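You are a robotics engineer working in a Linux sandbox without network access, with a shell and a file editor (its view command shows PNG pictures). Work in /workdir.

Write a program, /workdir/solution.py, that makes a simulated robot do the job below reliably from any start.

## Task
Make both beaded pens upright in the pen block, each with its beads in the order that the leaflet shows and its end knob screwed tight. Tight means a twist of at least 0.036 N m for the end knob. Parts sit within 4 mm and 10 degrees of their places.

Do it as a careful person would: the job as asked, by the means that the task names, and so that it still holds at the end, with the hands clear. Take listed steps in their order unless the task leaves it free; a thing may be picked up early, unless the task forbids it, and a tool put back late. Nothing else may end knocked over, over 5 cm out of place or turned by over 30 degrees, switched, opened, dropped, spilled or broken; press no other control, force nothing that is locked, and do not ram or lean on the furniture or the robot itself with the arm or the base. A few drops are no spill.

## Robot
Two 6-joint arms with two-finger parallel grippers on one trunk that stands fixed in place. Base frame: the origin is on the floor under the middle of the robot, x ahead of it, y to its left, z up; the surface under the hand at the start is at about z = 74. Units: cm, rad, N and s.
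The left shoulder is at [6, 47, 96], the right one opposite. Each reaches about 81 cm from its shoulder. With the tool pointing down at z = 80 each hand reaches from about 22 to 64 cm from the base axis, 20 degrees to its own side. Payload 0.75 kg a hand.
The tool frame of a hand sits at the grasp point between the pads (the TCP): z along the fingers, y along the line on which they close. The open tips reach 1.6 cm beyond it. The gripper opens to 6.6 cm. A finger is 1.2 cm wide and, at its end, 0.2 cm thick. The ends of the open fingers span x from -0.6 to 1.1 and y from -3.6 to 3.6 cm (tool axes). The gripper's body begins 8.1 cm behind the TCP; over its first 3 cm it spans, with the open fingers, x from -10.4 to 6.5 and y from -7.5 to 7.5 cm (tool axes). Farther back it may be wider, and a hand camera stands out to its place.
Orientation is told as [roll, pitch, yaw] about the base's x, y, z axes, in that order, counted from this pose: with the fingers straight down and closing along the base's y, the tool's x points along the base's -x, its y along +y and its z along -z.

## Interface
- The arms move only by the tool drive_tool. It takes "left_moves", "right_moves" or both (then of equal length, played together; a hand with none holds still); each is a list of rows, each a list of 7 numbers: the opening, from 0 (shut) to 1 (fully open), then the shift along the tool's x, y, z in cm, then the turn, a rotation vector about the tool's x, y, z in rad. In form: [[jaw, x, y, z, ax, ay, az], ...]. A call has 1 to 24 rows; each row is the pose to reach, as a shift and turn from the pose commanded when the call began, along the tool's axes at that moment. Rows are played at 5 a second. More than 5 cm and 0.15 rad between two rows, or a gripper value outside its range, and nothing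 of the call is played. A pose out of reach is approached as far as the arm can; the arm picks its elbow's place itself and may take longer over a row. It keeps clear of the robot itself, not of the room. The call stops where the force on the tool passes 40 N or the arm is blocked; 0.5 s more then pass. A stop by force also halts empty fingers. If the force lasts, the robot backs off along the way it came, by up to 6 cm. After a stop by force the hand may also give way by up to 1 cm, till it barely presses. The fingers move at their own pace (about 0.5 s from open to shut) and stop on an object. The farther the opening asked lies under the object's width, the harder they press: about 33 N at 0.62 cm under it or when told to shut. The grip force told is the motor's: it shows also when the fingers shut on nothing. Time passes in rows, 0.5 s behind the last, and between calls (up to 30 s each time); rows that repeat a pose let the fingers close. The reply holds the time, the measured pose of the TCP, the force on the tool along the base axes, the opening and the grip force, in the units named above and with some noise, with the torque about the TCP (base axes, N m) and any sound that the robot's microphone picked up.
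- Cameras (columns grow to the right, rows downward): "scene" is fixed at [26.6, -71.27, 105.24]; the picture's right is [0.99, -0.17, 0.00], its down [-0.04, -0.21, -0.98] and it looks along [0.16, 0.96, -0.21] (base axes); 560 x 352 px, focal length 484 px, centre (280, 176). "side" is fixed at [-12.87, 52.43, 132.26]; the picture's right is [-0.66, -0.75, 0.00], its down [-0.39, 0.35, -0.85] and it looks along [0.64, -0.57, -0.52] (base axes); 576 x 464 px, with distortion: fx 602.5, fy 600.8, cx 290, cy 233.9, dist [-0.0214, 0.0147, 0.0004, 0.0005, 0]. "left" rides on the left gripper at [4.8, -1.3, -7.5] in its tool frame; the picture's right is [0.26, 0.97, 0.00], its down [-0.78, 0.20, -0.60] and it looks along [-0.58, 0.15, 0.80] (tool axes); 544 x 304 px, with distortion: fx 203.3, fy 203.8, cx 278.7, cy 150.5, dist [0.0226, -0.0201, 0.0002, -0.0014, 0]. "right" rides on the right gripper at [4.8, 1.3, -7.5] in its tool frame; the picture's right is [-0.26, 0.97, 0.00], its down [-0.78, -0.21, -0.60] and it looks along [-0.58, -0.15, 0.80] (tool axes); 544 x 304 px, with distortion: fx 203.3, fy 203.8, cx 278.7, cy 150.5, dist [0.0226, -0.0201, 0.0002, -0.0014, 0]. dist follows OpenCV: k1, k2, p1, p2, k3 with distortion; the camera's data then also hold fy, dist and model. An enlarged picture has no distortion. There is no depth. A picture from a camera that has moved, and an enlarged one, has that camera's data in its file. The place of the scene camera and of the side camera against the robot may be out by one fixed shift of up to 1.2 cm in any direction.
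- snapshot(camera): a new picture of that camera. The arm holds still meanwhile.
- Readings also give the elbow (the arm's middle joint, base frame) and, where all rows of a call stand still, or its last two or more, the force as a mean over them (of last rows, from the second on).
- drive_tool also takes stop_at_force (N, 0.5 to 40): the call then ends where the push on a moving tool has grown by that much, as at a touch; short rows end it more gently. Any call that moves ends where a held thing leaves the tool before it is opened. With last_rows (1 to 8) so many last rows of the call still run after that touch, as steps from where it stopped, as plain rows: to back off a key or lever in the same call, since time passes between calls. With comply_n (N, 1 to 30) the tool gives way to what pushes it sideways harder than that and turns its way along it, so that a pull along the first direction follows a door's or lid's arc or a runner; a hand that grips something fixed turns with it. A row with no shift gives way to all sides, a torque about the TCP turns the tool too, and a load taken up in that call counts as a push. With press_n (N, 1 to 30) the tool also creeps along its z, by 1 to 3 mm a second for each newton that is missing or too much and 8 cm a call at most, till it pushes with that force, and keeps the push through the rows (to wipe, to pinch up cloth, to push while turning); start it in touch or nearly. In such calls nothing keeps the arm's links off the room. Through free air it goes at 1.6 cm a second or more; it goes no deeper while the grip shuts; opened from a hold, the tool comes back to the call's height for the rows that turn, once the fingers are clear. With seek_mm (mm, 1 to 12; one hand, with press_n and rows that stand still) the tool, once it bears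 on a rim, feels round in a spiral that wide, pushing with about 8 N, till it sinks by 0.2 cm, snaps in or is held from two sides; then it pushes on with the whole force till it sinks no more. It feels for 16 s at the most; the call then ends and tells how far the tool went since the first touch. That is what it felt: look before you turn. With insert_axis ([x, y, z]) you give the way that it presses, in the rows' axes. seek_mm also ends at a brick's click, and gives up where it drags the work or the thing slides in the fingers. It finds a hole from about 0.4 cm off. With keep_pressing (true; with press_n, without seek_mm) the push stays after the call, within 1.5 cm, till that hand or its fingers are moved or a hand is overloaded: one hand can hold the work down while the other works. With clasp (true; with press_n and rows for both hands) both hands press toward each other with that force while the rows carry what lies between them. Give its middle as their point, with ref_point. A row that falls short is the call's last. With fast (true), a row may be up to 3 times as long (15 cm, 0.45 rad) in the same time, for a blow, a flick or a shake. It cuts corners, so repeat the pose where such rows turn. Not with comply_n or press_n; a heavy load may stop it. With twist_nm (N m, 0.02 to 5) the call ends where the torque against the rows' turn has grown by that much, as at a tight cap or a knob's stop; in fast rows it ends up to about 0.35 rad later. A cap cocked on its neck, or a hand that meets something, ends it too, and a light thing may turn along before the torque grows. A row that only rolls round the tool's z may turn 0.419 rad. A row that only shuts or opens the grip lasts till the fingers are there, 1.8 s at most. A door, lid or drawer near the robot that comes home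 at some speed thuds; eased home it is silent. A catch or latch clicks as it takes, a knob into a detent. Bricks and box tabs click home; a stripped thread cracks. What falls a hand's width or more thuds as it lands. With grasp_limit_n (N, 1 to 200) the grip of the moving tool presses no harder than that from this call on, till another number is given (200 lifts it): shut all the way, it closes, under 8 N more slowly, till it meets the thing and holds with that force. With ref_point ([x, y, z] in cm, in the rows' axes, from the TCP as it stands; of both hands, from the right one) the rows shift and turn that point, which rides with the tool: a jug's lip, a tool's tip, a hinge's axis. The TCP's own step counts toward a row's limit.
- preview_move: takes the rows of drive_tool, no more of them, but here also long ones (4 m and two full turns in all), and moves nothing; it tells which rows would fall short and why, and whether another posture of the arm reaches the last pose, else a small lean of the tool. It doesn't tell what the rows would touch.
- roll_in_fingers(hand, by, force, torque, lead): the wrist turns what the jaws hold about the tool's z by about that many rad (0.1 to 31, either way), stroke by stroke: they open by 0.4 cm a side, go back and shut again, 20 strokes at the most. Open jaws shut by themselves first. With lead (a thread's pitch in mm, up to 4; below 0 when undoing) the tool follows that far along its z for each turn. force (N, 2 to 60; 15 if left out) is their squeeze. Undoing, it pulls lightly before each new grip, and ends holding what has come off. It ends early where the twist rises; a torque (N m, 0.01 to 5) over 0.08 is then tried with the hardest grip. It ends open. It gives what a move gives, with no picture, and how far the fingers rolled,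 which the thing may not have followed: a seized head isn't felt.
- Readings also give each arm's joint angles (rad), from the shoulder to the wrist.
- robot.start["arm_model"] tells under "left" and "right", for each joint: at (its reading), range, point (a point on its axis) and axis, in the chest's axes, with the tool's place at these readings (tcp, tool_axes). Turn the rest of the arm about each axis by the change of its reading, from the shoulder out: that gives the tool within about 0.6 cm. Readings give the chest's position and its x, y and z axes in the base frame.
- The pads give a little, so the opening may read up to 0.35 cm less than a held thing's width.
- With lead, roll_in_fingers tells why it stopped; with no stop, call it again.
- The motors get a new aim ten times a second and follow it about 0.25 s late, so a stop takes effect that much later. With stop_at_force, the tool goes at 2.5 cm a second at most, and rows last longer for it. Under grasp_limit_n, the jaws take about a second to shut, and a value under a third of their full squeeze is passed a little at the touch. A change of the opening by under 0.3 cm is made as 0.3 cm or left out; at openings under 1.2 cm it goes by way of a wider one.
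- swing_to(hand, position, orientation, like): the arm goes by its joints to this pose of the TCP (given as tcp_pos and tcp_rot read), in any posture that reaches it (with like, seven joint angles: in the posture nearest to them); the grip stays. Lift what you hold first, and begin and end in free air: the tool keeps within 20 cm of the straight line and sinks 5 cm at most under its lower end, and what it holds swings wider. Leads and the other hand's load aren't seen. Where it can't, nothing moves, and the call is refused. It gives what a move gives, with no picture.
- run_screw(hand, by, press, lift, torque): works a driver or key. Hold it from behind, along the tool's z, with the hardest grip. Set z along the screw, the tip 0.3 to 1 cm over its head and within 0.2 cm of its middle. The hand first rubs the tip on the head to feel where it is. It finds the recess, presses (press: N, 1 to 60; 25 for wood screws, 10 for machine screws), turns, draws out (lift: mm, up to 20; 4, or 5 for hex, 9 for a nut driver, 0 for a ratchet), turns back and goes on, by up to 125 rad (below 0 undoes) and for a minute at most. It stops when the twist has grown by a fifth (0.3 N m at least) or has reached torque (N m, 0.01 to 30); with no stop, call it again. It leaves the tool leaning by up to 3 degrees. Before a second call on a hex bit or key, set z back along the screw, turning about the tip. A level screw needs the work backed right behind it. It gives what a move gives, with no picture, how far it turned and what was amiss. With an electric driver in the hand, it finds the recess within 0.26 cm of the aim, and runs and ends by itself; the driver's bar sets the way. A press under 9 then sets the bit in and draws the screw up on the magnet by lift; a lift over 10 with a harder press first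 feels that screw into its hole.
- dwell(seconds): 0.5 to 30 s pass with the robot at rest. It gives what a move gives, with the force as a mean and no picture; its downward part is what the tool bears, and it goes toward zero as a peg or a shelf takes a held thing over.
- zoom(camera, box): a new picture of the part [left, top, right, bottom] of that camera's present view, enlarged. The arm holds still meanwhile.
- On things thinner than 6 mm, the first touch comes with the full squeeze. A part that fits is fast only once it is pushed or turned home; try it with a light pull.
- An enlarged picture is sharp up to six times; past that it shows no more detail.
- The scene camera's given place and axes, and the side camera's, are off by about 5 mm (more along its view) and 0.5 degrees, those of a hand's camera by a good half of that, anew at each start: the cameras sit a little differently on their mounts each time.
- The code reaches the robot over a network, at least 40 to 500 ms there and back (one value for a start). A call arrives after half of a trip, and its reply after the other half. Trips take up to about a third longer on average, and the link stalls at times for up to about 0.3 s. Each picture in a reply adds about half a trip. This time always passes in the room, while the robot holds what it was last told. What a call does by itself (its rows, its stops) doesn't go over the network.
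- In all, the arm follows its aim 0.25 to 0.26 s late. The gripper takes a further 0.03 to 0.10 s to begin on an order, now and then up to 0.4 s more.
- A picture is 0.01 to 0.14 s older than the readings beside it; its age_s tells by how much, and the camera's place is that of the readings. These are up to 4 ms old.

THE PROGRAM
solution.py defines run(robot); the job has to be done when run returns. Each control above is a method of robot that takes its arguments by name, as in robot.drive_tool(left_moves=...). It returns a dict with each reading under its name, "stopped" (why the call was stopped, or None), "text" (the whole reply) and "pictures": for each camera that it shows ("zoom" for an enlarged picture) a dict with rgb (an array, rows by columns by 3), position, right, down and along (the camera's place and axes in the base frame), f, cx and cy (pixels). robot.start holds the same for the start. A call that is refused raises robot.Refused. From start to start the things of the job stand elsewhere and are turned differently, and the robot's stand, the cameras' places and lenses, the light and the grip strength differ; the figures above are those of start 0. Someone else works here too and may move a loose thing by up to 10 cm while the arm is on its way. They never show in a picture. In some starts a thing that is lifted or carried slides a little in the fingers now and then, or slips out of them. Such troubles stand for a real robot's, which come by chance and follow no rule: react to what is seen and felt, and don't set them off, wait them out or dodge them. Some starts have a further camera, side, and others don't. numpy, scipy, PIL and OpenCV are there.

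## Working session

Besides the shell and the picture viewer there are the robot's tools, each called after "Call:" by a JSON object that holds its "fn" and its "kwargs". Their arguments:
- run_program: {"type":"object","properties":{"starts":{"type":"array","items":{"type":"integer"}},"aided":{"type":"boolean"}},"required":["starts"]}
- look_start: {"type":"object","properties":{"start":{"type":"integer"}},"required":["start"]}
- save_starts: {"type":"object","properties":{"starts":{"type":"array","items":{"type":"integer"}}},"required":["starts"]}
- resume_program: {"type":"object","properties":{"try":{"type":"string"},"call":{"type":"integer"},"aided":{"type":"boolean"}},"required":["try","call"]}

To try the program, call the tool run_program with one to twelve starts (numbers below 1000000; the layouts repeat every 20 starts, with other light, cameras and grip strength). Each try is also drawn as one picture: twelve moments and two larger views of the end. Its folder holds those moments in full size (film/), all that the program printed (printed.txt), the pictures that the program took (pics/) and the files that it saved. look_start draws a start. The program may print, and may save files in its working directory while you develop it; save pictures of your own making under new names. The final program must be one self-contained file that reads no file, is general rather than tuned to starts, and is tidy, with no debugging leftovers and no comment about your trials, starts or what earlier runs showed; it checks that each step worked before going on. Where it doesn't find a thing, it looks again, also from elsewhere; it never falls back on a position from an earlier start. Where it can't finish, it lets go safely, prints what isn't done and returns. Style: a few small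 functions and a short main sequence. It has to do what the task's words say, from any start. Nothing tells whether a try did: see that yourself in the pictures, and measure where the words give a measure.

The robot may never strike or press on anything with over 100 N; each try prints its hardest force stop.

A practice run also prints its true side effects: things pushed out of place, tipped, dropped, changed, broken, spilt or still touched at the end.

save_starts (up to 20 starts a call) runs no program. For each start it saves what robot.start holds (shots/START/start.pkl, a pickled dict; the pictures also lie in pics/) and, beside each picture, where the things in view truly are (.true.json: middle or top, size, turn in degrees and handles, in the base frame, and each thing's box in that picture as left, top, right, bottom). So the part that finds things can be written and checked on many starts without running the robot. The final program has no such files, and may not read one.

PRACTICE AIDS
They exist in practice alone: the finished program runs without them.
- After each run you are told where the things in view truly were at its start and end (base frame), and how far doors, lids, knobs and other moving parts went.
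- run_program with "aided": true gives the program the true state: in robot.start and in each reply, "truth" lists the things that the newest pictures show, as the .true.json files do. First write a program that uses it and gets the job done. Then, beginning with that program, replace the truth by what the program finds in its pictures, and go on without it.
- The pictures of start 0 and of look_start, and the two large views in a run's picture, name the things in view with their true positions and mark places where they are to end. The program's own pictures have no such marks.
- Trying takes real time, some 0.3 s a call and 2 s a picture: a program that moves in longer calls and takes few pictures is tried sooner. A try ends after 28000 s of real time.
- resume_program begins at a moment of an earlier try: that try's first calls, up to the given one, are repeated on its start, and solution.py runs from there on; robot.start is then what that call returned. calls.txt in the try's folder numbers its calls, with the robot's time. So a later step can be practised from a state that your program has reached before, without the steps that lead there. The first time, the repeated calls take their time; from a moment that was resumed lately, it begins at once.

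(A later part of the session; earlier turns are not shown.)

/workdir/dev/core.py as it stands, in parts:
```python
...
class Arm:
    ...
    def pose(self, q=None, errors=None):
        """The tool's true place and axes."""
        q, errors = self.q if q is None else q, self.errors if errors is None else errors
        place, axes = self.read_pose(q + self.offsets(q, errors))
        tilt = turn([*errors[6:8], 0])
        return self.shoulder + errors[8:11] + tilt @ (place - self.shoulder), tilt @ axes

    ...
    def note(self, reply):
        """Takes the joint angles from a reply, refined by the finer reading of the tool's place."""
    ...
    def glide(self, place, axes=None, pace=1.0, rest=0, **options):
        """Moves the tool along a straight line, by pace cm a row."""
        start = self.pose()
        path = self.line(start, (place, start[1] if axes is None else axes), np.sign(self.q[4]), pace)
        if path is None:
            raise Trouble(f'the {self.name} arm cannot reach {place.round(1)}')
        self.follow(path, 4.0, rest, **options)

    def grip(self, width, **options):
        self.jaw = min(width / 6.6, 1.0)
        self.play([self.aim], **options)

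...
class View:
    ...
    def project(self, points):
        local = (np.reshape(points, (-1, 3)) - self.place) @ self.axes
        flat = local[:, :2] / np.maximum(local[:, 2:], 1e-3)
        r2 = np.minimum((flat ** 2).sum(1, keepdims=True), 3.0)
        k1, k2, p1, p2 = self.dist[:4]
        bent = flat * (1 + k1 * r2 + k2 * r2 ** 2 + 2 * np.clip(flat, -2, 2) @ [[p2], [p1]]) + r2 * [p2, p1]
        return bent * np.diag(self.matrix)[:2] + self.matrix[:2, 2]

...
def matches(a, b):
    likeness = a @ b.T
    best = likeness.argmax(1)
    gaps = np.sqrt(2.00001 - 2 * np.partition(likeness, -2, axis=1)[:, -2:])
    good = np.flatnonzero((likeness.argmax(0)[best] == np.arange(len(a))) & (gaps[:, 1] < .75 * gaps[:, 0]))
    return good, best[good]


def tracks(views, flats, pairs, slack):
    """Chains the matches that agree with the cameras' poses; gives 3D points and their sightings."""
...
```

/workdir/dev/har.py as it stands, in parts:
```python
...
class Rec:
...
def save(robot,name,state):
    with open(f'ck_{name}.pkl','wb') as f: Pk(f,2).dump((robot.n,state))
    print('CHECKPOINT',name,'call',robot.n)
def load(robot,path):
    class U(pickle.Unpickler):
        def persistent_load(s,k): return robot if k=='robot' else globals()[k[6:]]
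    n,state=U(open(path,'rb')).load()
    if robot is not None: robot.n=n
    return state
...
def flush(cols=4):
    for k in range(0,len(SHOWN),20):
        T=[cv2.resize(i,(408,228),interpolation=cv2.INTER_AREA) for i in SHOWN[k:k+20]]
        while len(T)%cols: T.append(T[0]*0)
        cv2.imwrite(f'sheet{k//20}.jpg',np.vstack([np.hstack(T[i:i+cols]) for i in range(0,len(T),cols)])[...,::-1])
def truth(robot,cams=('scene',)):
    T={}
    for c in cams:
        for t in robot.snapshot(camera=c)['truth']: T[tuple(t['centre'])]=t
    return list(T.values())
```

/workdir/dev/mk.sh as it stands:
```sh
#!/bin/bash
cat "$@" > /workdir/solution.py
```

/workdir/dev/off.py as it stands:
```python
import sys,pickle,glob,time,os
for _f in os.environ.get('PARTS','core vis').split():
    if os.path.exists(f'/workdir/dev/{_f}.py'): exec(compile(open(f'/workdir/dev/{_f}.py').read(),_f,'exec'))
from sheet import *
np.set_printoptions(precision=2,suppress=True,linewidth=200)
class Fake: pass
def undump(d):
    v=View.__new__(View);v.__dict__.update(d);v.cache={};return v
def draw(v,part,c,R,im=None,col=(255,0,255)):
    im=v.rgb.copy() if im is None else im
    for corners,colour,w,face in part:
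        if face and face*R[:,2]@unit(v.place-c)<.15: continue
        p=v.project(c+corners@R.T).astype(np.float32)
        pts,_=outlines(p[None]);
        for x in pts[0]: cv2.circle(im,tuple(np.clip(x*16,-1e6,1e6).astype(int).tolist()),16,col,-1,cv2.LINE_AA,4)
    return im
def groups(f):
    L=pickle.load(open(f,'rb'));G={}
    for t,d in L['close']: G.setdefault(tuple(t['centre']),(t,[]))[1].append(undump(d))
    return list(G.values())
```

Call:
{"fn": "resume_program", "kwargs": {"try": "023_start17", "call": 128, "aided": true}}

```text
start 17: the program ran to its end; ended at 420 s after 85 calls; force stops 0; side effects: bp pink is still touched; bp knob0 is still touched; picture: runs/024_start17/film.png
truly, at the start (base frame, cm): pen block middle [34.8, 3.9, 75.9], turned 5.0 degrees; round bead middle [55.5, 3.2, 74.7], turned 61.0 degrees; spacer bead middle [41.2, -13.1, 75.8], turned -92.0 degrees; large bead middle [45.6, 1.8, 75.0], turned -90.0 degrees; faceted bead middle [51.4, -9.6, 74.7], turned 158.0 degrees; round bead middle [32.1, -6.0, 74.7], turned 44.0 degrees; pen blank middle [44.4, 26.8, 76.2], turned -94.0 degrees; faceted bead middle [50.2, 0.9, 74.7], turned -138.0 degrees; round bead middle [46.2, -18.0, 76.1], turned 34.0 degrees; large bead middle [30.3, -15.1, 75.0], turned -58.0 degrees; spacer bead middle [51.2, -13.4, 75.8], turned -92.0 degrees; round bead middle [38.5, -2.6, 74.7], turned 98.0 degrees; pen blank middle [44.1, 21.2, 76.2], turned -94.0 degrees; end knob middle [44.4, 14.1, 74.7], turned 22.0 degrees; end knob middle [48.2, 2.0, 74.7], turned -87.0 degrees; pen rest middle [47.4, 23.8, 75.0], turned -94.0 degrees
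truly, at the end (base frame, cm): pen block middle [34.8, 4.0, 75.9], turned 6.0 degrees; round bead middle [55.5, 3.2, 74.7], turned 61.0 degrees; spacer bead middle [41.2, -13.1, 75.8], turned -92.0 degrees; large bead middle [45.6, 1.8, 75.0], turned -90.0 degrees; faceted bead middle [51.4, -9.6, 74.7], turned 158.0 degrees; round bead middle [32.1, -6.0, 74.7], turned 44.0 degrees; pen blank middle [38.8, 4.4, 83.5], turned 76.0 degrees; faceted bead middle [50.2, 0.9, 74.7], turned -138.0 degrees; round bead middle [46.2, -18.0, 76.1], turned 34.0 degrees; large bead middle [30.3, -15.1, 75.0], turned -58.0 degrees; spacer bead middle [51.2, -13.4, 75.8], turned -92.0 degrees; round bead middle [38.5, -2.6, 74.7], turned 98.0 degrees; pen blank middle [44.1, 21.2, 76.2], turned -94.0 degrees; end knob middle [38.8, 4.5, 91.8], turned -20.0 degrees; end knob middle [48.2, 2.0, 74.7], turned -87.0 degrees; bead board middle [46.2, -15.8, 74.9], turned -92.0 degrees
low a turn about the tool's z of: [1.396, -4.538]"]
2 [39.03  4.45 91.19] 1.57 [4.5, -4.4, -3.0] [-0.07, -0.21, -0.01] [-0.13, -0.06, -0.1] 1.14 11.8 [([38.8, 4.4, 83.3], 71.0), ([38.9, 4.4, 91.9], 65.0)] ["left joints allow a turn about the tool's z of: [1.396, -4.538]"]
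3 [39.01  4.45 91.17] 1.57 [10.6, -12.1, 0.5] [0.27, 0.11, -0.02] [-0.02, -0.05, -0.08] 1.14 12.0 [([38.8, 4.4, 83.3], 72.0), ([38.9, 4.4, 91.9], -114.0)] ["left joints allow a turn about the tool's z of: [1.396, -4.538]"]
4 [39.02  4.46 90.95] 1.57 [12.5, -15.0, 0.5] [0.26, 0.02, 0.04] [0.07, 0.07, -0.06] 0.96 12.6 [([38.8, 4.4, 83.5], 74.0), ([38.9, 4.5, 92.0], 65.0)] ["left joints allow a turn about the tool's z of: [1.396, -4.538]"]
5 [39.01  4.5  90.97] 1.56 [10.2, -12.0, -1.2] [0.08, -0.06, 0.01] [-0.05, -0.04, -0.08] 0.96 19.4 [([38.8, 4.4, 83.5], 75.0), ([38.8, 4.4, 92.0], -114.0)] ["left joints allow a turn about the tool's z of: [1.396, -4.538]"]
6 [39.01  4.49 90.95] 1.57 [12.1, -16.3, 0.6] [0.27, 0.1, 0.04] [0.06, 0.02, 0.02] 0.96 11.2 [([38.8, 4.4, 83.5], 75.0), ([38.9, 4.4, 92.0], 65.0)] ["left joints allow a turn about the tool's z of: [1.396, -4.538]"]
7 [39.    4.43 91.22] 1.57 [11.6, -13.9, 2.2] [0.27, 0.1, 0.03] [0.14, 0.04, 0.0] 1.14 13.9 [([38.8, 4.4, 83.5], 76.0), ([38.8, 4.3, 91.8], -114.0)] ["left joints allow a turn about the tool's z of: [1.396, -4.538]"]
8 [38.93  4.48 91.11] 1.57 [11.4, -14.9, 1.0] [0.29, 0.1, 0.02] [0.05, -0.01, 0.02] 1.14 12.0 [([38.8, 4.4, 83.5], 76.0), ([38.8, 4.4, 91.9], 66.0)] ["left joints allow a turn about the tool's z of: [1.396, -4.538]"]
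9 [38.99  4.44 91.16] 1.56 [11.3, -13.8, -0.6] [0.1, -0.05, 0.01] [-0.05, 0.0, -0.04] 1.16 11.5 [([38.8, 4.4, 83.5], 77.0), ([38.8, 4.4, 91.8], -114.0)] ["left joints allow a turn about the tool's z of: [1.396, -4.538]"]
10 [38.94  4.48 91.27] 1.56 [2.2, -0.3, 0.8] [-0.18, -0.22, -0.03] [-0.18, -0.05, -0.12] 1.16 10.8 [([38.8, 4.4, 83.4], 77.0), ([38.8, 4.4, 91.7], 66.0)] ["left joints allow a turn about the tool's z of: [1.396, -4.538]"]
the left arm stopped: stopped in row 16 (left hand): the torque grew by the amount asked; the commanded pose is now the measured one
11 [38.8   4.51 91.27] -0.02 [-6.8, 9.0, -0.1] [-0.25, -0.2, 0.01] [-0.01, -0.03, 0.22] 1.16 14.3 [([38.8, 4.4, 83.5], 76.0), ([38.8, 4.5, 91.8], -20.0)] ["left joints allow a turn about the tool's z of: [2.967, -2.967]", 'stopped in row 16 (left hand): the torque grew by the amount asked; the commanded pose is now the measured one']
```

```bash
cd /workdir && cat runs/024_start17/printed.txt
```

```text
0 [38.91  4.43 91.1 ] 1.56 [5.6, -7.6, -2.0] [-0.2, -0.24, 0.0] [0.07, -0.01, 0.0] 1.14 12.7 [([38.8, 4.4, 83.1], 67.0), ([38.9, 4.5, 91.8], 65.0)] ["left joints allow a turn about the tool's z of: [1.396, -4.538]"]
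1 [39.04  4.5  91.15] 1.57 [4.7, -6.3, -0.2] [-0.09, -0.17, 0.06] [-0.06, 0.0, -0.02] 1.14 11.7 [([38.8, 4.4, 83.2], 69.0), ([38.8, 4.4, 91.8], -114.0)] ["left joints allow a turn about the tool's z of: [1.396, -4.538]"]
2 [39.03  4.45 91.19] 1.57 [4.5, -4.4, -3.0] [-0.07, -0.21, -0.01] [-0.13, -0.06, -0.1] 1.14 11.8 [([38.8, 4.4, 83.3], 71.0), ([38.9, 4.4, 91.9], 65.0)] ["left joints allow a turn about the tool's z of: [1.396, -4.538]"]
3 [39.01  4.45 91.17] 1.57 [10.6, -12.1, 0.5] [0.27, 0.11, -0.02] [-0.02, -0.05, -0.08] 1.14 12.0 [([38.8, 4.4, 83.3], 72.0), ([38.9, 4.4, 91.9], -114.0)] ["left joints allow a turn about the tool's z of: [1.396, -4.538]"]
4 [39.02  4.46 90.95] 1.57 [12.5, -15.0, 0.5] [0.26, 0.02, 0.04] [0.07, 0.07, -0.06] 0.96 12.6 [([38.8, 4.4, 83.5], 74.0), ([38.9, 4.5, 92.0], 65.0)] ["left joints allow a turn about the tool's z of: [1.396, -4.538]"]
5 [39.01  4.5  90.97] 1.56 [10.2, -12.0, -1.2] [0.08, -0.06, 0.01] [-0.05, -0.04, -0.08] 0.96 19.4 [([38.8, 4.4, 83.5], 75.0), ([38.8, 4.4, 92.0], -114.0)] ["left joints allow a turn about the tool's z of: [1.396, -4.538]"]
6 [39.01  4.49 90.95] 1.57 [12.1, -16.3, 0.6] [0.27, 0.1, 0.04] [0.06, 0.02, 0.02] 0.96 11.2 [([38.8, 4.4, 83.5], 75.0), ([38.9, 4.4, 92.0], 65.0)] ["left joints allow a turn about the tool's z of: [1.396, -4.538]"]
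7 [39.    4.43 91.22] 1.57 [11.6, -13.9, 2.2] [0.27, 0.1, 0.03] [0.14, 0.04, 0.0] 1.14 13.9 [([38.8, 4.4, 83.5], 76.0), ([38.8, 4.3, 91.8], -114.0)] ["left joints allow a turn about the tool's z of: [1.396, -4.538]"]
8 [38.93  4.48 91.11] 1.57 [11.4, -14.9, 1.0] [0.29, 0.1, 0.02] [0.05, -0.01, 0.02] 1.14 12.0 [([38.8, 4.4, 83.5], 76.0), ([38.8, 4.4, 91.9], 66.0)] ["left joints allow a turn about the tool's z of: [1.396, -4.538]"]
9 [38.99  4.44 91.16] 1.56 [11.3, -13.8, -0.6] [0.1, -0.05, 0.01] [-0.05, 0.0, -0.04] 1.16 11.5 [([38.8, 4.4, 83.5], 77.0), ([38.8, 4.4, 91.8], -114.0)] ["left joints allow a turn about the tool's z of: [1.396, -4.538]"]
10 [38.94  4.48 91.27] 1.56 [2.2, -0.3, 0.8] [-0.18, -0.22, -0.03] [-0.18, -0.05, -0.12] 1.16 10.8 [([38.8, 4.4, 83.4], 77.0), ([38.8, 4.4, 91.7], 66.0)] ["left joints allow a turn about the tool's z of: [1.396, -4.538]"]
the left arm stopped: stopped in row 16 (left hand): the torque grew by the amount asked; the commanded pose is now the measured one
11 [38.8   4.51 91.27] -0.02 [-6.8, 9.0, -0.1] [-0.25, -0.2, 0.01] [-0.01, -0.03, 0.22] 1.16 14.3 [([38.8, 4.4, 83.5], 76.0), ([38.8, 4.5, 91.8], -20.0)] ["left joints allow a turn about the tool's z of: [2.967, -2.967]", 'stopped in row 16 (left hand): the torque grew by the amount asked; the commanded pose is now the measured one']
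```

```bash
cd /workdir && cat > dev/e12.py <<'EOF'
def run(robot):
    robot=Rec(robot)
    try: main(robot)
    finally: flush()
def main(robot):
    S=load(robot,'/workdir/runs/023_start17/ck_held.pkl');L,Rr=arms=S['arms'];top=S['top'];hc,hR=S['held'];A=S['A']
    def T(k,see=True):
        r=L.reply;X=[t for t in truth(robot,('right',)) if t['centre'][2]>80] if see else []
        print(k,L.pose()[0]+L.pose()[1]@hc,L.q[5].round(3),L.aim[5].round(3),r['left_moment'][2],r['right_moment'][2],L.width,r['left_grip_force'],[(t['centre'],t['yaw']) for t in X],[s for s in r['text'].split('\n') if not s.startswith(('left','right_','chest','time'))])
    def roll(to,rest=1,pace=.4,**o):
        n=int(abs(to-L.aim[5])/pace)+1;rows=[[L.jaw,0,0,0,0,0,float(x)] for x in np.linspace(0,to-L.aim[5],n+1)[1:]]
        L.aim=L.aim.copy();L.aim[5]=to
        L.note(robot.drive_tool(left_moves=rows+rows[-1:]*rest,**o))
        if L.reply['stopped']: L.aim=L.q.copy()
    print(L.q,L.aim)
    for k in range(11):
        L.grip(2.4);roll(-1.5,0);L.grip(0,grasp_limit_n=12);roll(1.5,3);T(k,k%3==1)
    save(robot,'near',S)
    for g in(12,12,33):
      L.grip(2.4);roll(-1.5,0);L.grip(0,grasp_limit_n=g)
      for a in np.arange(-1.2,1.6,.3): roll(a,3);T(g)
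EOF
dev/mk.sh dev/core.py dev/vis.py dev/har.py dev/x1.py dev/e12.py
```

```text
(no output)
```

Call:
{"fn": "resume_program", "kwargs": {"try": "023_start17", "call": 128, "aided": true}}

```text
start 17: the program ran to its end; ended at 350 s after 117 calls; force stops 0; side effects: bp pink is still touched; bp knob0 is still touched; picture: runs/025_start17/film.png
truly, at the start (base frame, cm): pen block middle [34.8, 3.9, 75.9], turned 5.0 degrees; round bead middle [55.5, 3.2, 74.7], turned 61.0 degrees; spacer bead middle [41.2, -13.1, 75.8], turned -92.0 degrees; large bead middle [45.6, 1.8, 75.0], turned -90.0 degrees; faceted bead middle [51.4, -9.6, 74.7], turned 158.0 degrees; round bead middle [32.1, -6.0, 74.7], turned 44.0 degrees; pen blank middle [44.4, 26.8, 76.2], turned -94.0 degrees; faceted bead middle [50.2, 0.9, 74.7], turned -138.0 degrees; round bead middle [46.2, -18.0, 76.1], turned 34.0 degrees; large bead middle [30.3, -15.1, 75.0], turned -58.0 degrees; spacer bead middle [51.2, -13.4, 75.8], turned -92.0 degrees; round bead middle [38.5, -2.6, 74.7], turned 98.0 degrees; pen blank middle [44.1, 21.2, 76.2], turned -94.0 degrees; end knob middle [44.4, 14.1, 74.7], turned 22.0 degrees; end knob middle [48.2, 2.0, 74.7], turned -87.0 degrees; pen rest middle [47.4, 23.8, 75.0], turned -94.0 degrees
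truly, at the end (base frame, cm): pen block middle [35.1, 4.1, 75.9], turned 4.0 degrees; round bead middle [55.5, 3.2, 74.7], turned 61.0 degrees; spacer bead middle [41.2, -13.1, 75.8], turned -92.0 degrees; large bead middle [45.6, 1.8, 75.0], turned -90.0 degrees; faceted bead middle [51.4, -9.6, 74.7], turned 158.0 degrees; round bead middle [32.1, -6.0, 74.7], turned 44.0 degrees; pen blank middle [39.1, 3.9, 83.3], turned 77.0 degrees; faceted bead middle [50.2, 0.9, 74.7], turned -138.0 degrees; round bead middle [46.2, -18.0, 76.1], turned 34.0 degrees; large bead middle [30.3, -15.1, 75.0], turned -58.0 degrees; spacer bead middle [51.2, -13.4, 75.8], turned -92.0 degrees; round bead middle [38.5, -2.6, 74.7], turned 98.0 degrees; pen blank middle [44.1, 21.2, 76.2], turned -94.0 degrees; end knob middle [39.2, 3.3, 91.5], turned -19.0 degrees; end knob middle [48.2, 2.0, 74.7], turned -87.0 degrees; bead board middle [46.2, -15.8, 74.9], turned -92.0 degrees
38.7, 4.1, 91.6], -21.0)] []
12 [39.18  4.65 91.37] 1.496 1.5 -0.02 -0.06 1.04 12.6 [([38.7, 4.3, 83.3], 76.0), ([38.6, 4.1, 91.6], -20.0)] []
12 [38.28  4.12 91.33] -1.211 -1.2 0.07 0.08 1.22 12.4 [([38.7, 4.4, 83.4], 76.0), ([38.6, 4.3, 91.7], -20.0)] []
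12 [38.3   4.19 91.37] -0.906 -0.9 0.04 0.01 1.14 10.1 [([38.8, 4.3, 83.4], 76.0), ([38.7, 4.2, 91.7], -20.0)] []
12 [38.23  4.32 91.37] -0.602 -0.6 -0.04 0.01 1.12 9.7 [([38.8, 4.3, 83.4], 76.0), ([38.8, 4.2, 91.7], -20.0)] []
12 [38.35  4.4  91.38] -0.305 -0.3 0.08 -0.04 1.06 12.6 [([38.9, 4.3, 83.4], 76.0), ([39.0, 4.0, 91.7], -21.0)] []
12 [38.53  4.47 91.36] -0.007 0.0 0.03 -0.06 0.98 10.5 [([39.0, 4.2, 83.4], 75.0), ([39.2, 3.8, 91.6], -22.0)] []
12 [38.66  4.65 91.43] 0.295 0.295 0.0 -0.02 0.0 25.4 [([39.0, 4.1, 83.4], 76.0), ([39.3, 3.4, 91.6], -20.0)] ['stopped in row 4 (left hand): the held thing left the tool; the commanded pose is now the measured one']
12 [38.82  4.64 91.42] 0.597 0.6 0.02 -0.01 0.0 25.8 [([39.0, 4.0, 83.3], 76.0), ([39.3, 3.3, 91.6], -20.0)] []
12 [39.    4.77 91.42] 0.895 0.9 0.02 0.0 0.0 25.8 [([39.0, 4.0, 83.3], 76.0), ([39.2, 3.3, 91.6], -20.0)] []
12 [39.11  4.86 91.44] 1.194 1.2 0.04 0.0 0.0 25.9 [([39.0, 4.0, 83.3], 76.0), ([39.2, 3.3, 91.6], -20.0)] []
12 [39.26  4.88 91.42] 1.497 1.5 0.01 0.01 0.0 25.9 [([39.0, 4.1, 83.3], 76.0), ([39.1, 3.3, 91.6], -20.0)] []
33 [38.55  4.38 91.55] -1.197 -1.2 -0.01 -0.09 0.0 26.0 [([39.2, 4.0, 83.3], 76.0), ([39.5, 3.5, 91.6], -20.0)] []
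33 [38.59  4.45 91.57] -0.904 -0.9 0.01 -0.07 0.0 25.8 [([39.2, 4.0, 83.3], 77.0), ([39.4, 3.4, 91.6], -20.0)] []
33 [38.74  4.62 91.56] -0.607 -0.6 0.01 -0.05 0.0 25.4 [([39.2, 4.0, 83.3], 77.0), ([39.4, 3.4, 91.6], -20.0)] []
33 [38.85  4.76 91.55] -0.302 -0.3 -0.01 -0.02 0.0 25.8 [([39.2, 3.9, 83.3], 77.0), ([39.3, 3.3, 91.6], -20.0)] []
33 [38.82  4.76 91.56] -0.005 0.0 -0.01 0.01 0.0 25.8 [([39.2, 3.9, 83.3], 77.0), ([39.2, 3.3, 91.5], -19.0)] []
33 [38.84  4.74 91.56] 0.295 0.3 0.04 0.06 0.0 25.7 [([39.2, 3.9, 83.3], 77.0), ([39.2, 3.3, 91.5], -19.0)] []
33 [38.86  4.72 91.56] 0.592 0.6 0.03 0.01 0.0 26.0 [([39.2, 3.9, 83.3], 77.0), ([39.2, 3.3, 91.5], -19.0)] []
33 [38.99  4.76 91.55] 0.901 0.9 0.03 0.0 0.0 26.2 [([39.2, 3.9, 83.3], 77.0), ([39.2, 3.3, 91.5], -19.0)] []
33 [39.18  4.81 91.53] 1.199 1.2 0.0 -0.02 0.0 26.1 [([39.1, 3.9, 83.3], 77.0), ([39.2, 3.3, 91.5], -19.0)] []
33 [39.16  4.73 91.54] 1.497 1.5 -0.02 0.08 0.0 25.7 [([39.1, 3.9, 83.3], 77.0), ([39.2, 3.3, 91.5], -19.0)] []
```

```bash
cd /workdir && cat runs/025_start17/printed.txt
```

```text
[-0.93  0.69  0.99  0.02  1.44  1.64] [-0.93  0.67  1.01  0.02  1.43  1.64]
0 [39.    4.51 91.25] 1.494 1.5 -0.01 -0.06 1.12 13.3 [] []
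1 [38.91  4.51 91.23] 1.494 1.5 0.06 -0.01 1.14 10.6 [([38.7, 4.3, 83.0], 69.0), ([38.6, 4.2, 91.6], -108.0)] []
2 [39.02  4.54 91.3 ] 1.494 1.5 0.02 0.2 1.12 11.9 [] []
3 [38.97  4.67 91.25] 1.496 1.5 0.03 0.01 1.12 14.3 [] []
4 [39.02  4.58 91.4 ] 1.497 1.5 -0.03 -0.06 1.12 11.1 [([38.7, 4.4, 83.2], 74.0), ([38.6, 4.2, 91.7], 74.0)] []
5 [38.96  4.73 91.2 ] 1.494 1.5 0.04 -0.03 1.12 12.5 [] []
6 [39.04  4.58 91.35] 1.492 1.5 0.02 -0.01 1.12 14.4 [] []
7 [39.04  4.52 91.41] 1.494 1.5 0.0 0.06 1.14 11.2 [([38.7, 4.3, 83.3], 76.0), ([38.7, 4.2, 91.7], -107.0)] []
8 [38.99  4.51 91.45] 1.496 1.5 0.0 -0.01 1.16 10.5 [] []
9 [39.02  4.57 91.39] 1.492 1.5 0.05 -0.01 1.14 12.3 [] []
10 [38.87  4.46 91.4 ] 1.492 1.5 0.06 0.04 1.2 11.0 [([38.7, 4.4, 83.4], 77.0), ([38.6, 4.2, 91.7], 83.0)] []
CHECKPOINT near call 176
12 [38.36  4.15 91.39] -1.206 -1.2 0.05 0.03 1.22 11.4 [([38.7, 4.4, 83.4], 77.0), ([38.7, 4.3, 91.7], 66.0)] []
12 [38.34  4.25 91.41] -0.902 -0.9 0.01 0.0 1.22 10.9 [([38.7, 4.4, 83.4], 77.0), ([38.7, 4.3, 91.7], 49.0)] []
12 [38.39  4.32 91.39] -0.602 -0.6 -0.01 -0.01 1.22 11.4 [([38.8, 4.4, 83.4], 77.0), ([38.7, 4.2, 91.7], 32.0)] []
12 [38.42  4.41 91.4 ] -0.3 -0.3 0.04 -0.01 1.22 11.2 [([38.8, 4.4, 83.4], 77.0), ([38.7, 4.2, 91.7], 15.0)] []
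12 [38.5   4.52 91.44] -0.003 0.0 0.05 -0.01 1.22 11.1 [([38.8, 4.4, 83.4], 77.0), ([38.7, 4.2, 91.7], -1.0)] []
12 [38.59  4.56 91.46] 0.3 0.3 -0.03 0.05 1.14 13.4 [([38.8, 4.4, 83.4], 77.0), ([38.7, 4.2, 91.7], -3.0)] []
12 [38.69  4.53 91.44] 0.593 0.6 0.07 -0.07 1.12 13.1 [([38.8, 4.4, 83.4], 76.0), ([38.7, 4.2, 91.7], -14.0)] []
12 [38.78  4.57 91.44] 0.881 0.9 0.07 -0.09 1.16 14.4 [([38.8, 4.4, 83.4], 76.0), ([38.7, 4.2, 91.7], -21.0)] []
12 [39.07  4.63 91.39] 1.194 1.2 -0.02 0.05 1.1 10.8 [([38.8, 4.3, 83.4], 76.0), ([38.7, 4.1, 91.6], -21.0)] []
12 [39.18  4.65 91.37] 1.496 1.5 -0.02 -0.06 1.04 12.6 [([38.7, 4.3, 83.3], 76.0), ([38.6, 4.1, 91.6], -20.0)] []
12 [38.28  4.12 91.33] -1.211 -1.2 0.07 0.08 1.22 12.4 [([38.7, 4.4, 83.4], 76.0), ([38.6, 4.3, 91.7], -20.0)] []
12 [38.3   4.19 91.37] -0.906 -0.9 0.04 0.01 1.14 10.1 [([38.8, 4.3, 83.4], 76.0), ([38.7, 4.2, 91.7], -20.0)] []
12 [38.23  4.32 91.37] -0.602 -0.6 -0.04 0.01 1.12 9.7 [([38.8, 4.3, 83.4], 76.0), ([38.8, 4.2, 91.7], -20.0)] []
12 [38.35  4.4  91.38] -0.305 -0.3 0.08 -0.04 1.06 12.6 [([38.9, 4.3, 83.4], 76.0), ([39.0, 4.0, 91.7], -21.0)] []
12 [38.53  4.47 91.36] -0.007 0.0 0.03 -0.06 0.98 10.5 [([39.0, 4.2, 83.4], 75.0), ([39.2, 3.8, 91.6], -22.0)] []
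12 [38.66  4.65 91.43] 0.295 0.295 0.0 -0.02 0.0 25.4 [([39.0, 4.1, 83.4], 76.0), ([39.3, 3.4, 91.6], -20.0)] ['stopped in row 4 (left hand): the held thing left the tool; the commanded pose is now the measured one']
12 [38.82  4.64 91.42] 0.597 0.6 0.02 -0.01 0.0 25.8 [([39.0, 4.0, 83.3], 76.0), ([39.3, 3.3, 91.6], -20.0)] []
12 [39.    4.77 91.42] 0.895 0.9 0.02 0.0 0.0 25.8 [([39.0, 4.0, 83.3], 76.0), ([39.2, 3.3, 91.6], -20.0)] []
12 [39.11  4.86 91.44] 1.194 1.2 0.04 0.0 0.0 25.9 [([39.0, 4.0, 83.3], 76.0), ([39.2, 3.3, 91.6], -20.0)] []
12 [39.26  4.88 91.42] 1.497 1.5 0.01 0.01 0.0 25.9 [([39.0, 4.1, 83.3], 76.0), ([39.1, 3.3, 91.6], -20.0)] []
33 [38.55  4.38 91.55] -1.197 -1.2 -0.01 -0.09 0.0 26.0 [([39.2, 4.0, 83.3], 76.0), ([39.5, 3.5, 91.6], -20.0)] []
33 [38.59  4.45 91.57] -0.904 -0.9 0.01 -0.07 0.0 25.8 [([39.2, 4.0, 83.3], 77.0), ([39.4, 3.4, 91.6], -20.0)] []
33 [38.74  4.62 91.56] -0.607 -0.6 0.01 -0.05 0.0 25.4 [([39.2, 4.0, 83.3], 77.0), ([39.4, 3.4, 91.6], -20.0)] []
33 [38.85  4.76 91.55] -0.302 -0.3 -0.01 -0.02 0.0 25.8 [([39.2, 3.9, 83.3], 77.0), ([39.3, 3.3, 91.6], -20.0)] []
33 [38.82  4.76 91.56] -0.005 0.0 -0.01 0.01 0.0 25.8 [([39.2, 3.9, 83.3], 77.0), ([39.2, 3.3, 91.5], -19.0)] []
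33 [38.84  4.74 91.56] 0.295 0.3 0.04 0.06 0.0 25.7 [([39.2, 3.9, 83.3], 77.0), ([39.2, 3.3, 91.5], -19.0)] []
33 [38.86  4.72 91.56] 0.592 0.6 0.03 0.01 0.0 26.0 [([39.2, 3.9, 83.3], 77.0), ([39.2, 3.3, 91.5], -19.0)] []
33 [38.99  4.76 91.55] 0.901 0.9 0.03 0.0 0.0 26.2 [([39.2, 3.9, 83.3], 77.0), ([39.2, 3.3, 91.5], -19.0)] []
33 [39.18  4.81 91.53] 1.199 1.2 0.0 -0.02 0.0 26.1 [([39.1, 3.9, 83.3], 77.0), ([39.2, 3.3, 91.5], -19.0)] []
33 [39.16  4.73 91.54] 1.497 1.5 -0.02 0.08 0.0 25.7 [([39.1, 3.9, 83.3], 77.0), ([39.2, 3.3, 91.5], -19.0)] []
```

```bash
cd /workdir && cat > dev/e13.py <<'EOF'
def run(robot):
    robot=Rec(robot)
    try: main(robot)
    finally: flush()
def main(robot):
    S=load(robot,'/workdir/runs/025_start17/ck_near.pkl');L,Rr=arms=S['arms'];top=S['top'];hc,hR=S['held'];A=S['A']
    print(hc)
    def T(k,see=True):
        r=L.reply;X=[t for t in truth(robot,('right',)) if t['centre'][2]>80] if see else []
        print(k,L.pose()[0],L.q[5].round(3),L.aim[5].round(3),r['left_moment'][2],r['right_moment'][2],L.width,r['left_grip_force'],[(t['centre'],t['yaw']) for t in X],[s[:60] for s in r['text'].split('\n') if not s.startswith(('left','right_','chest','time'))])
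    def roll(to,rest=1,pace=.4,**o):
        n=int(abs(to-L.aim[5])/pace)+1;rows=[[L.jaw,0,0,0,0,0,float(x)] for x in np.linspace(0,to-L.aim[5],n+1)[1:]]
        L.aim=L.aim.copy();L.aim[5]=to
        L.note(robot.drive_tool(left_moves=rows+rows[-1:]*rest,**o))
        if L.reply['stopped']: L.aim=L.q.copy()
    L.grip(3);roll(-1.5,0);A=L.pose()[1];g=np.array([38.7,4.25,91.6])-A[:,2]*1.0
    L.glide(g+[0,0,2.5],A);L.glide(g+[0,0,1],A,rest=1);L.glide(g+[0,0,.4],A,rest=1);L.glide(g,A,rest=1);T('at')
    for g,tw in((12,.04),(12,.04),(12,.06),(20,.08),(20,.12),(33,.2),(33,None),(33,None)):
      L.grip(2.4);roll(-1.5,0);L.grip(0,grasp_limit_n=g);T('gripped',0)
      roll(.9,0,.12,**({'twist_nm':tw} if tw else {}));T((g,tw))
      M=[]
      for k in range(4): L.note(robot.dwell(seconds=1));M.append(L.reply['left_moment'][2])
      print('   ',M,L.q[5])
EOF
dev/mk.sh dev/core.py dev/vis.py dev/har.py dev/x1.py dev/e13.py
```

```text
(no output)
```

Call:
{"fn": "resume_program", "kwargs": {"try": "025_start17", "call": 176, "aided": true}}

```text
start 17: the program ran to its end; ended at 414 s after 79 calls; force stops 0; side effects: bp pink is still touched; bp knob0 is still touched; picture: runs/026_start17/film.png
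truly, at the start (base frame, cm): pen block middle [34.8, 3.9, 75.9], turned 5.0 degrees; round bead middle [55.5, 3.2, 74.7], turned 61.0 degrees; spacer bead middle [41.2, -13.1, 75.8], turned -92.0 degrees; large bead middle [45.6, 1.8, 75.0], turned -90.0 degrees; faceted bead middle [51.4, -9.6, 74.7], turned 158.0 degrees; round bead middle [32.1, -6.0, 74.7], turned 44.0 degrees; pen blank middle [44.4, 26.8, 76.2], turned -94.0 degrees; faceted bead middle [50.2, 0.9, 74.7], turned -138.0 degrees; round bead middle [46.2, -18.0, 76.1], turned 34.0 degrees; large bead middle [30.3, -15.1, 75.0], turned -58.0 degrees; spacer bead middle [51.2, -13.4, 75.8], turned -92.0 degrees; round bead middle [38.5, -2.6, 74.7], turned 98.0 degrees; pen blank middle [44.1, 21.2, 76.2], turned -94.0 degrees; end knob middle [44.4, 14.1, 74.7], turned 22.0 degrees; end knob middle [48.2, 2.0, 74.7], turned -87.0 degrees; pen rest middle [47.4, 23.8, 75.0], turned -94.0 degrees
truly, at the end (base frame, cm): pen block middle [34.0, 2.1, 75.9], turned -16.0 degrees; round bead middle [55.5, 3.2, 74.7], turned 61.0 degrees; spacer bead middle [41.2, -13.1, 75.8], turned -92.0 degrees; large bead middle [45.6, 1.8, 75.0], turned -90.0 degrees; faceted bead middle [51.4, -9.6, 74.7], turned 158.0 degrees; round bead middle [32.1, -6.0, 74.7], turned 44.0 degrees; pen blank middle [38.0, 2.6, 83.9], turned -105.0 degrees; faceted bead middle [50.2, 0.9, 74.7], turned -138.0 degrees; round bead middle [46.2, -18.0, 76.1], turned 34.0 degrees; large bead middle [30.3, -15.1, 75.0], turned -58.0 degrees; spacer bead middle [51.2, -13.4, 75.8], turned -92.0 degrees; round bead middle [38.2, -3.3, 74.7], turned 96.0 degrees; pen blank middle [44.1, 21.2, 76.2], turned -94.0 degrees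; end knob middle [38.2, 4.5, 92.0], turned 159.0 degrees; end knob middle [48.2, 2.0, 74.7], turned -87.0 degrees; pen rest middle [47.4, 23.7, 75.0], turned -94.0 degrees
[0.24 0.02 1.03]
at [38.59  4.2  92.34] -1.496 -1.495 0.01 0.05 3.0 0.0 [([38.8, 4.4, 83.4], 76.0), ([38.7, 4.2, 91.7], 83.0)] []
gripped [38.62  4.33 91.9 ] -1.503 -1.5 -0.01 0.05 1.2 11.3 [] []
(12, 0.04) [38.71  4.43 91.8 ] 0.733 0.733 -0.05 0.23 1.12 13.8 [([38.7, 4.4, 83.4], 77.0), ([38.7, 4.3, 91.6], -20.0)] ['stopped in row 21 (left hand): the torque grew by the amount']
    [-0.01, -0.03, -0.06, -0.04] 0.731
gripped [38.67  4.39 91.68] -1.501 -1.5 0.03 0.02 1.0 18.2 [] []
(12, 0.04) [38.66  4.4  91.69] -1.475 -1.475 -0.08 0.14 1.0 18.5 [([38.7, 4.4, 83.4], 72.0), ([38.7, 4.4, 91.7], -22.0)] ['stopped in row 2 (left hand): the torque grew by the amount ']
    [-0.06, 0.02, -0.01, 0.05] -1.484
gripped [38.68  4.42 91.7 ] -1.506 -1.5 0.03 0.04 0.98 18.9 [] []
(12, 0.06) [38.65  4.39 91.7 ] -1.419 -1.419 -0.04 0.12 0.98 19.2 [([38.7, 4.4, 83.4], 69.0), ([38.6, 4.4, 91.7], -27.0)] ['stopped in row 3 (left hand): the torque grew by the amount ']
    [-0.03, -0.01, 0.01, 0.01] -1.428
gripped [38.63  4.43 91.58] -1.506 -1.5 0.02 0.03 0.92 21.8 [] []
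(20, 0.08) [38.55  4.38 91.6 ] -1.457 -1.457 -0.05 0.1 0.92 22.0 [([38.6, 4.4, 83.5], 67.0), ([38.6, 4.4, 91.7], -30.0)] ['stopped in row 3 (left hand): the torque grew by the amount ']
    [-0.04, 0.03, -0.01, 0.02] -1.464
gripped [38.58  4.35 91.6 ] -1.51 -1.5 0.0 -0.03 0.9 21.8 [] []
(20, 0.12) [38.43  4.25 91.57] 0.883 0.9 0.11 -0.11 0.9 21.9 [([38.5, 4.1, 83.4], -69.0), ([38.4, 4.2, 91.7], -166.0)] []
    [0.05, 0.07, 0.09, 0.07] 0.885
gripped [38.47  4.36 91.6 ] -1.508 -1.5 0.02 -0.09 0.88 33.2 [] []
(33, 0.2) [38.38  4.09 91.67] 0.866 0.9 0.2 -0.1 0.88 33.2 [([38.4, 3.9, 83.6], 158.0), ([38.4, 4.3, 91.8], 61.0)] []
    [0.13, 0.18, 0.11, 0.14] 0.873
gripped [38.53  4.34 91.58] -1.51 -1.5 -0.02 -0.02 0.86 33.2 [] []
(33, None) [38.22  4.05 91.66] 0.869 0.9 0.12 -0.22 0.86 33.3 [([38.2, 3.2, 83.7], 25.0), ([38.3, 4.3, 91.9], -72.0)] []
    [0.1, 0.13, 0.12, 0.12] 0.876
gripped [38.59  4.42 91.67] -1.506 -1.5 0.0 -0.26 0.86 33.3 [] []
(33, None) [38.16  3.9  91.58] 0.869 0.9 0.14 -0.18 0.88 32.9 [([38.0, 2.5, 83.9], -104.0), ([38.2, 4.5, 91.9], 159.0)] []
    [0.12, 0.16, 0.11, 0.12] 0.876
```

```bash
cd /workdir && cat runs/026_start17/printed.txt
```

```text
[0.24 0.02 1.03]
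at [38.59  4.2  92.34] -1.496 -1.495 0.01 0.05 3.0 0.0 [([38.8, 4.4, 83.4], 76.0), ([38.7, 4.2, 91.7], 83.0)] []
gripped [38.62  4.33 91.9 ] -1.503 -1.5 -0.01 0.05 1.2 11.3 [] []
(12, 0.04) [38.71  4.43 91.8 ] 0.733 0.733 -0.05 0.23 1.12 13.8 [([38.7, 4.4, 83.4], 77.0), ([38.7, 4.3, 91.6], -20.0)] ['stopped in row 21 (left hand): the torque grew by the amount']
    [-0.01, -0.03, -0.06, -0.04] 0.731
gripped [38.67  4.39 91.68] -1.501 -1.5 0.03 0.02 1.0 18.2 [] []
(12, 0.04) [38.66  4.4  91.69] -1.475 -1.475 -0.08 0.14 1.0 18.5 [([38.7, 4.4, 83.4], 72.0), ([38.7, 4.4, 91.7], -22.0)] ['stopped in row 2 (left hand): the torque grew by the amount ']
    [-0.06, 0.02, -0.01, 0.05] -1.484
gripped [38.68  4.42 91.7 ] -1.506 -1.5 0.03 0.04 0.98 18.9 [] []
(12, 0.06) [38.65  4.39 91.7 ] -1.419 -1.419 -0.04 0.12 0.98 19.2 [([38.7, 4.4, 83.4], 69.0), ([38.6, 4.4, 91.7], -27.0)] ['stopped in row 3 (left hand): the torque grew by the amount ']
    [-0.03, -0.01, 0.01, 0.01] -1.428
gripped [38.63  4.43 91.58] -1.506 -1.5 0.02 0.03 0.92 21.8 [] []
(20, 0.08) [38.55  4.38 91.6 ] -1.457 -1.457 -0.05 0.1 0.92 22.0 [([38.6, 4.4, 83.5], 67.0), ([38.6, 4.4, 91.7], -30.0)] ['stopped in row 3 (left hand): the torque grew by the amount ']
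    [-0.04, 0.03, -0.01, 0.02] -1.464
gripped [38.58  4.35 91.6 ] -1.51 -1.5 0.0 -0.03 0.9 21.8 [] []
(20, 0.12) [38.43  4.25 91.57] 0.883 0.9 0.11 -0.11 0.9 21.9 [([38.5, 4.1, 83.4], -69.0), ([38.4, 4.2, 91.7], -166.0)] []
    [0.05, 0.07, 0.09, 0.07] 0.885
gripped [38.47  4.36 91.6 ] -1.508 -1.5 0.02 -0.09 0.88 33.2 [] []
(33, 0.2) [38.38  4.09 91.67] 0.866 0.9 0.2 -0.1 0.88 33.2 [([38.4, 3.9, 83.6], 158.0), ([38.4, 4.3, 91.8], 61.0)] []
    [0.13, 0.18, 0.11, 0.14] 0.873
gripped [38.53  4.34 91.58] -1.51 -1.5 -0.02 -0.02 0.86 33.2 [] []
(33, None) [38.22  4.05 91.66] 0.869 0.9 0.12 -0.22 0.86 33.3 [([38.2, 3.2, 83.7], 25.0), ([38.3, 4.3, 91.9], -72.0)] []
    [0.1, 0.13, 0.12, 0.12] 0.876
gripped [38.59  4.42 91.67] -1.506 -1.5 0.0 -0.26 0.86 33.3 [] []
(33, None) [38.16  3.9  91.58] 0.869 0.9 0.14 -0.18 0.88 32.9 [([38.0, 2.5, 83.9], -104.0), ([38.2, 4.5, 91.9], 159.0)] []
    [0.12, 0.16, 0.11, 0.12] 0.876
```

```bash
cd /workdir
cat > /tmp/a.py <<'EOF'
import json,glob
for s in range(20):
    T={}
    for f in glob.glob(f'/workdir/shots/{s}/pics/*.true.json'):
        d=json.load(open(f))
        for t in (d if isinstance(d,list) else d.get('things',d)):
            T[tuple(t['centre'])]=t
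    if s==0: print(list(T.values())[:2])
    b=[t for t in T.values() if t['name']=='pen block']
    print(s,len(T),'block',b[0]['centre'][:2],b[0]['yaw'],[(t['name'][:5],t['centre'],t['yaw'],t['tilt']) for t in T.values() if t.get('tilt',0)>4 and 'blank' not in t['name']])
EOF
python3 /tmp/a.py; cat dev/e4.py dev/sheet.py; ls runs/009_start0
```

```text
[{'name': 'pen block', 'centre': [53.7, 4.7, 75.9], 'size': [14.0, 6.6, 3.8], 'yaw': 89.0, 'tilt': 0, 'foot_top_z': [74.0, 77.8], 'box': [45, 78, 155, 119]}, {'name': 'round bead', 'centre': [42.9, -4.3, 74.7], 'size': [1.7, 1.7, 1.4], 'yaw': -89.0, 'tilt': 0, 'foot_top_z': [74.0, 75.4], 'box': [27, 20, 42, 33]}]
0 16 block [53.7, 4.7] 89.0 [('facet', [52.2, -8.2, 74.9], 163.0, 133)]
1 16 block [49.6, -1.6] -84.0 [('round', [41.9, -14.0, 74.8], 128.0, 55), ('large', [62.0, -18.5, 75.0], -34.0, 98), ('round', [35.5, -23.1, 76.0], 95.0, 5)]
2 16 block [56.5, 3.9] 102.0 []
3 16 block [55.8, 15.2] -89.0 [('large', [44.4, -23.7, 75.0], -170.0, 127)]
4 16 block [51.4, 3.3] 171.0 [('round', [47.5, -20.2, 74.8], 2.0, 83), ('large', [60.8, -12.6, 75.0], 65.0, 66)]
5 16 block [42.8, -10.8] -89.0 []
6 16 block [58.5, -5.0] -85.0 [('round', [52.1, -30.7, 74.8], 174.0, 55)]
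7 16 block [52.8, 2.7] 87.0 [('facet', [47.3, -9.2, 75.8], 19.0, 47)]
8 16 block [40.0, -12.6] -9.0 [('round', [35.6, -38.4, 74.7], 88.0, 180)]
9 16 block [52.4, -4.2] -14.0 []
10 16 block [55.2, 5.1] 90.0 [('large', [28.2, -13.4, 75.0], 104.0, 130)]
11 16 block [51.2, 2.3] -161.0 [('facet', [56.1, -25.3, 74.8], -16.0, 90)]
12 16 block [47.8, -3.3] 83.0 [('round', [37.3, -6.7, 74.8], 4.0, 69)]
13 16 block [43.6, 4.4] 170.0 [('round', [59.2, -18.9, 74.8], 57.0, 71)]
14 16 block [41.3, 0.8] 3.0 [('large', [33.6, -25.2, 75.0], 13.0, 66), ('round', [37.2, -14.4, 75.6], -177.0, 180)]
15 16 block [53.9, -4.6] 34.0 []
16 16 block [47.7, 3.2] -96.0 []
17 16 block [34.8, 3.9] 5.0 []
18 16 block [51.8, 4.1] 88.0 []
19 16 block [49.4, 2.4] 6.0 []
def run(robot):
    t0=time.time()
    arms=[Arm(robot,h) for h in('left','right')]
    views=survey(arms);print(time.time()-t0)
    T={}
    for c in('scene','side','left','right'):
        for t in robot.snapshot(camera=c)['truth']: T[tuple(t['centre'])]=t
    out=[]
    for a in arms:
        s=a.signs[0]
        for t in T.values():
            c=np.array(t['centre'])
            if (c[1]>0)!=(a.name=="left") or not any(w in t["name"] for w in(" bead","end knob","blank")): continue
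            for dh,l,back in((0,.6,5),(.6,.35,9),(-.5,.7,8)):
                for dl in(0,.15,.3):
                    R=attitude(a.heading(c)+dh,l+dl);q=a.joints_for(c-R[:,2]*back+[0,0,3+3*('pen' in t['name'])],R)
                    if q is not None: break
                if q is None: continue
                a.follow([q],rest=1)
                if 'blank' in t['name']:
                    u=np.array([-np.sin(np.radians(t['yaw'])),np.cos(np.radians(t['yaw'])),0])
                    for k in(-7.5,7): out.append((t,dump(a.look(c+u*k,1.5))))
                    out.append((t,dump(a.look(c,9))))
                elif 'block' in t['name']:
                    u=np.array([np.cos(np.radians(t['yaw'])),np.sin(np.radians(t['yaw'])),0])
                    out.append((t,dump(a.look(c+4*u+[0,0,1.9],1.5))));out.append((t,dump(a.look(c,8))))
                else: out.append((t,dump(a.look(c,1.5))))
        park(a)
    print(time.time()-t0)
    pickle.dump(dict(views=[dump(v) for v in views],close=out,errors=[a.errors for a in arms],truth=list(T.values()),start=robot.start),open('log.pkl','wb'))
import numpy as np,cv2
from PIL import Image
def sheet(ims,path,cols=6,w=272,labels=None,crop=None):
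    T=[]
    for i,im in enumerate(ims):
        if crop: 
            h,W=im.shape[:2];im=im[:,max(0,W//2-int(h*crop/2)):W//2+int(h*crop/2)]
        hh=int(w/(crop or 544/304));im=cv2.resize(np.ascontiguousarray(im),(w,hh),interpolation=cv2.INTER_AREA)
        if labels: cv2.putText(im,str(labels[i]),(2,12),cv2.FONT_HERSHEY_SIMPLEX,0.42,(0,0,0),3);cv2.putText(im,str(labels[i]),(2,12),cv2.FONT_HERSHEY_SIMPLEX,0.42,(255,255,0),1)
        T.append(im)
    while len(T)%cols: T.append(T[0]*0)
    Image.fromarray(np.vstack([np.hstack(T[i:i+cols]) for i in range(0,len(T),cols)])).save(path)
calls.txt
film
film.png
log.pkl
pics
printed.txt
solution.py
```

```bash
cd /workdir && cat > /tmp/b.py <<'EOF'
import os;os.environ['PARTS']='core vis'
exec(open('/workdir/dev/off.py').read())
out=[]
for f in ('008_start4','009_start0','009_start9'):
    L=pickle.load(open(f'/workdir/runs/{f}/log.pkl','rb'));V=[undump(d) for d in L['views']]
    xs,ys=np.arange(80,18,-.2),np.arange(50,-50,-.2)
    P=np.stack([*np.meshgrid(xs,ys,indexing='ij'),np.full((len(xs),len(ys)),75.)],-1)
    S=[]
    for v in V:
        px=v.project(P).reshape(*P.shape[:2],2).astype(np.float32)
        im=cv2.remap(v.rgb.astype(np.float32),px,None,cv2.INTER_LINEAR,borderValue=(np.nan,)*3)
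        im[(im.max(2)<60)|(((P-v.place)@v.axes[:,2])<5)]=np.nan;S.append(im)
    S=np.array(S);M=np.nan_to_num(np.nanmedian(S,0)).astype(np.uint8);N=np.isfinite(S[...,0]).sum(0)
    flats,marks=zip(*map(landmarks,V));pairs={(i,j):matches(marks[i],marks[j]) for i,j in itertools.combinations(range(len(V)),2)}
    pts,_=tracks(V,flats,pairs,.005);print(len(pts))
    M2=np.dstack([N*8]*3).astype(np.uint8)
    for p in pts[pts[:,2]>76.5]:
        c=cv2.applyColorMap(np.uint8([[np.clip((p[2]-74)*9,0,255)]]),cv2.COLORMAP_JET)[0,0][::-1]
        cv2.circle(M2,(int((50-p[1])*5),int((80-p[0])*5)),2,c.tolist(),-1)
    out.append(np.hstack([M,M2]))
Image.fromarray(np.vstack(out)).save('/workdir/v/mos.png')
EOF
dev/py /tmp/b.py 2>&1 | grep -v Warn
```

```text
  S=np.array(S);M=np.nan_to_num(np.nanmedian(S,0)).astype(np.uint8);N=np.isfinite(S[...,0]).sum(0)
642
839
859
```

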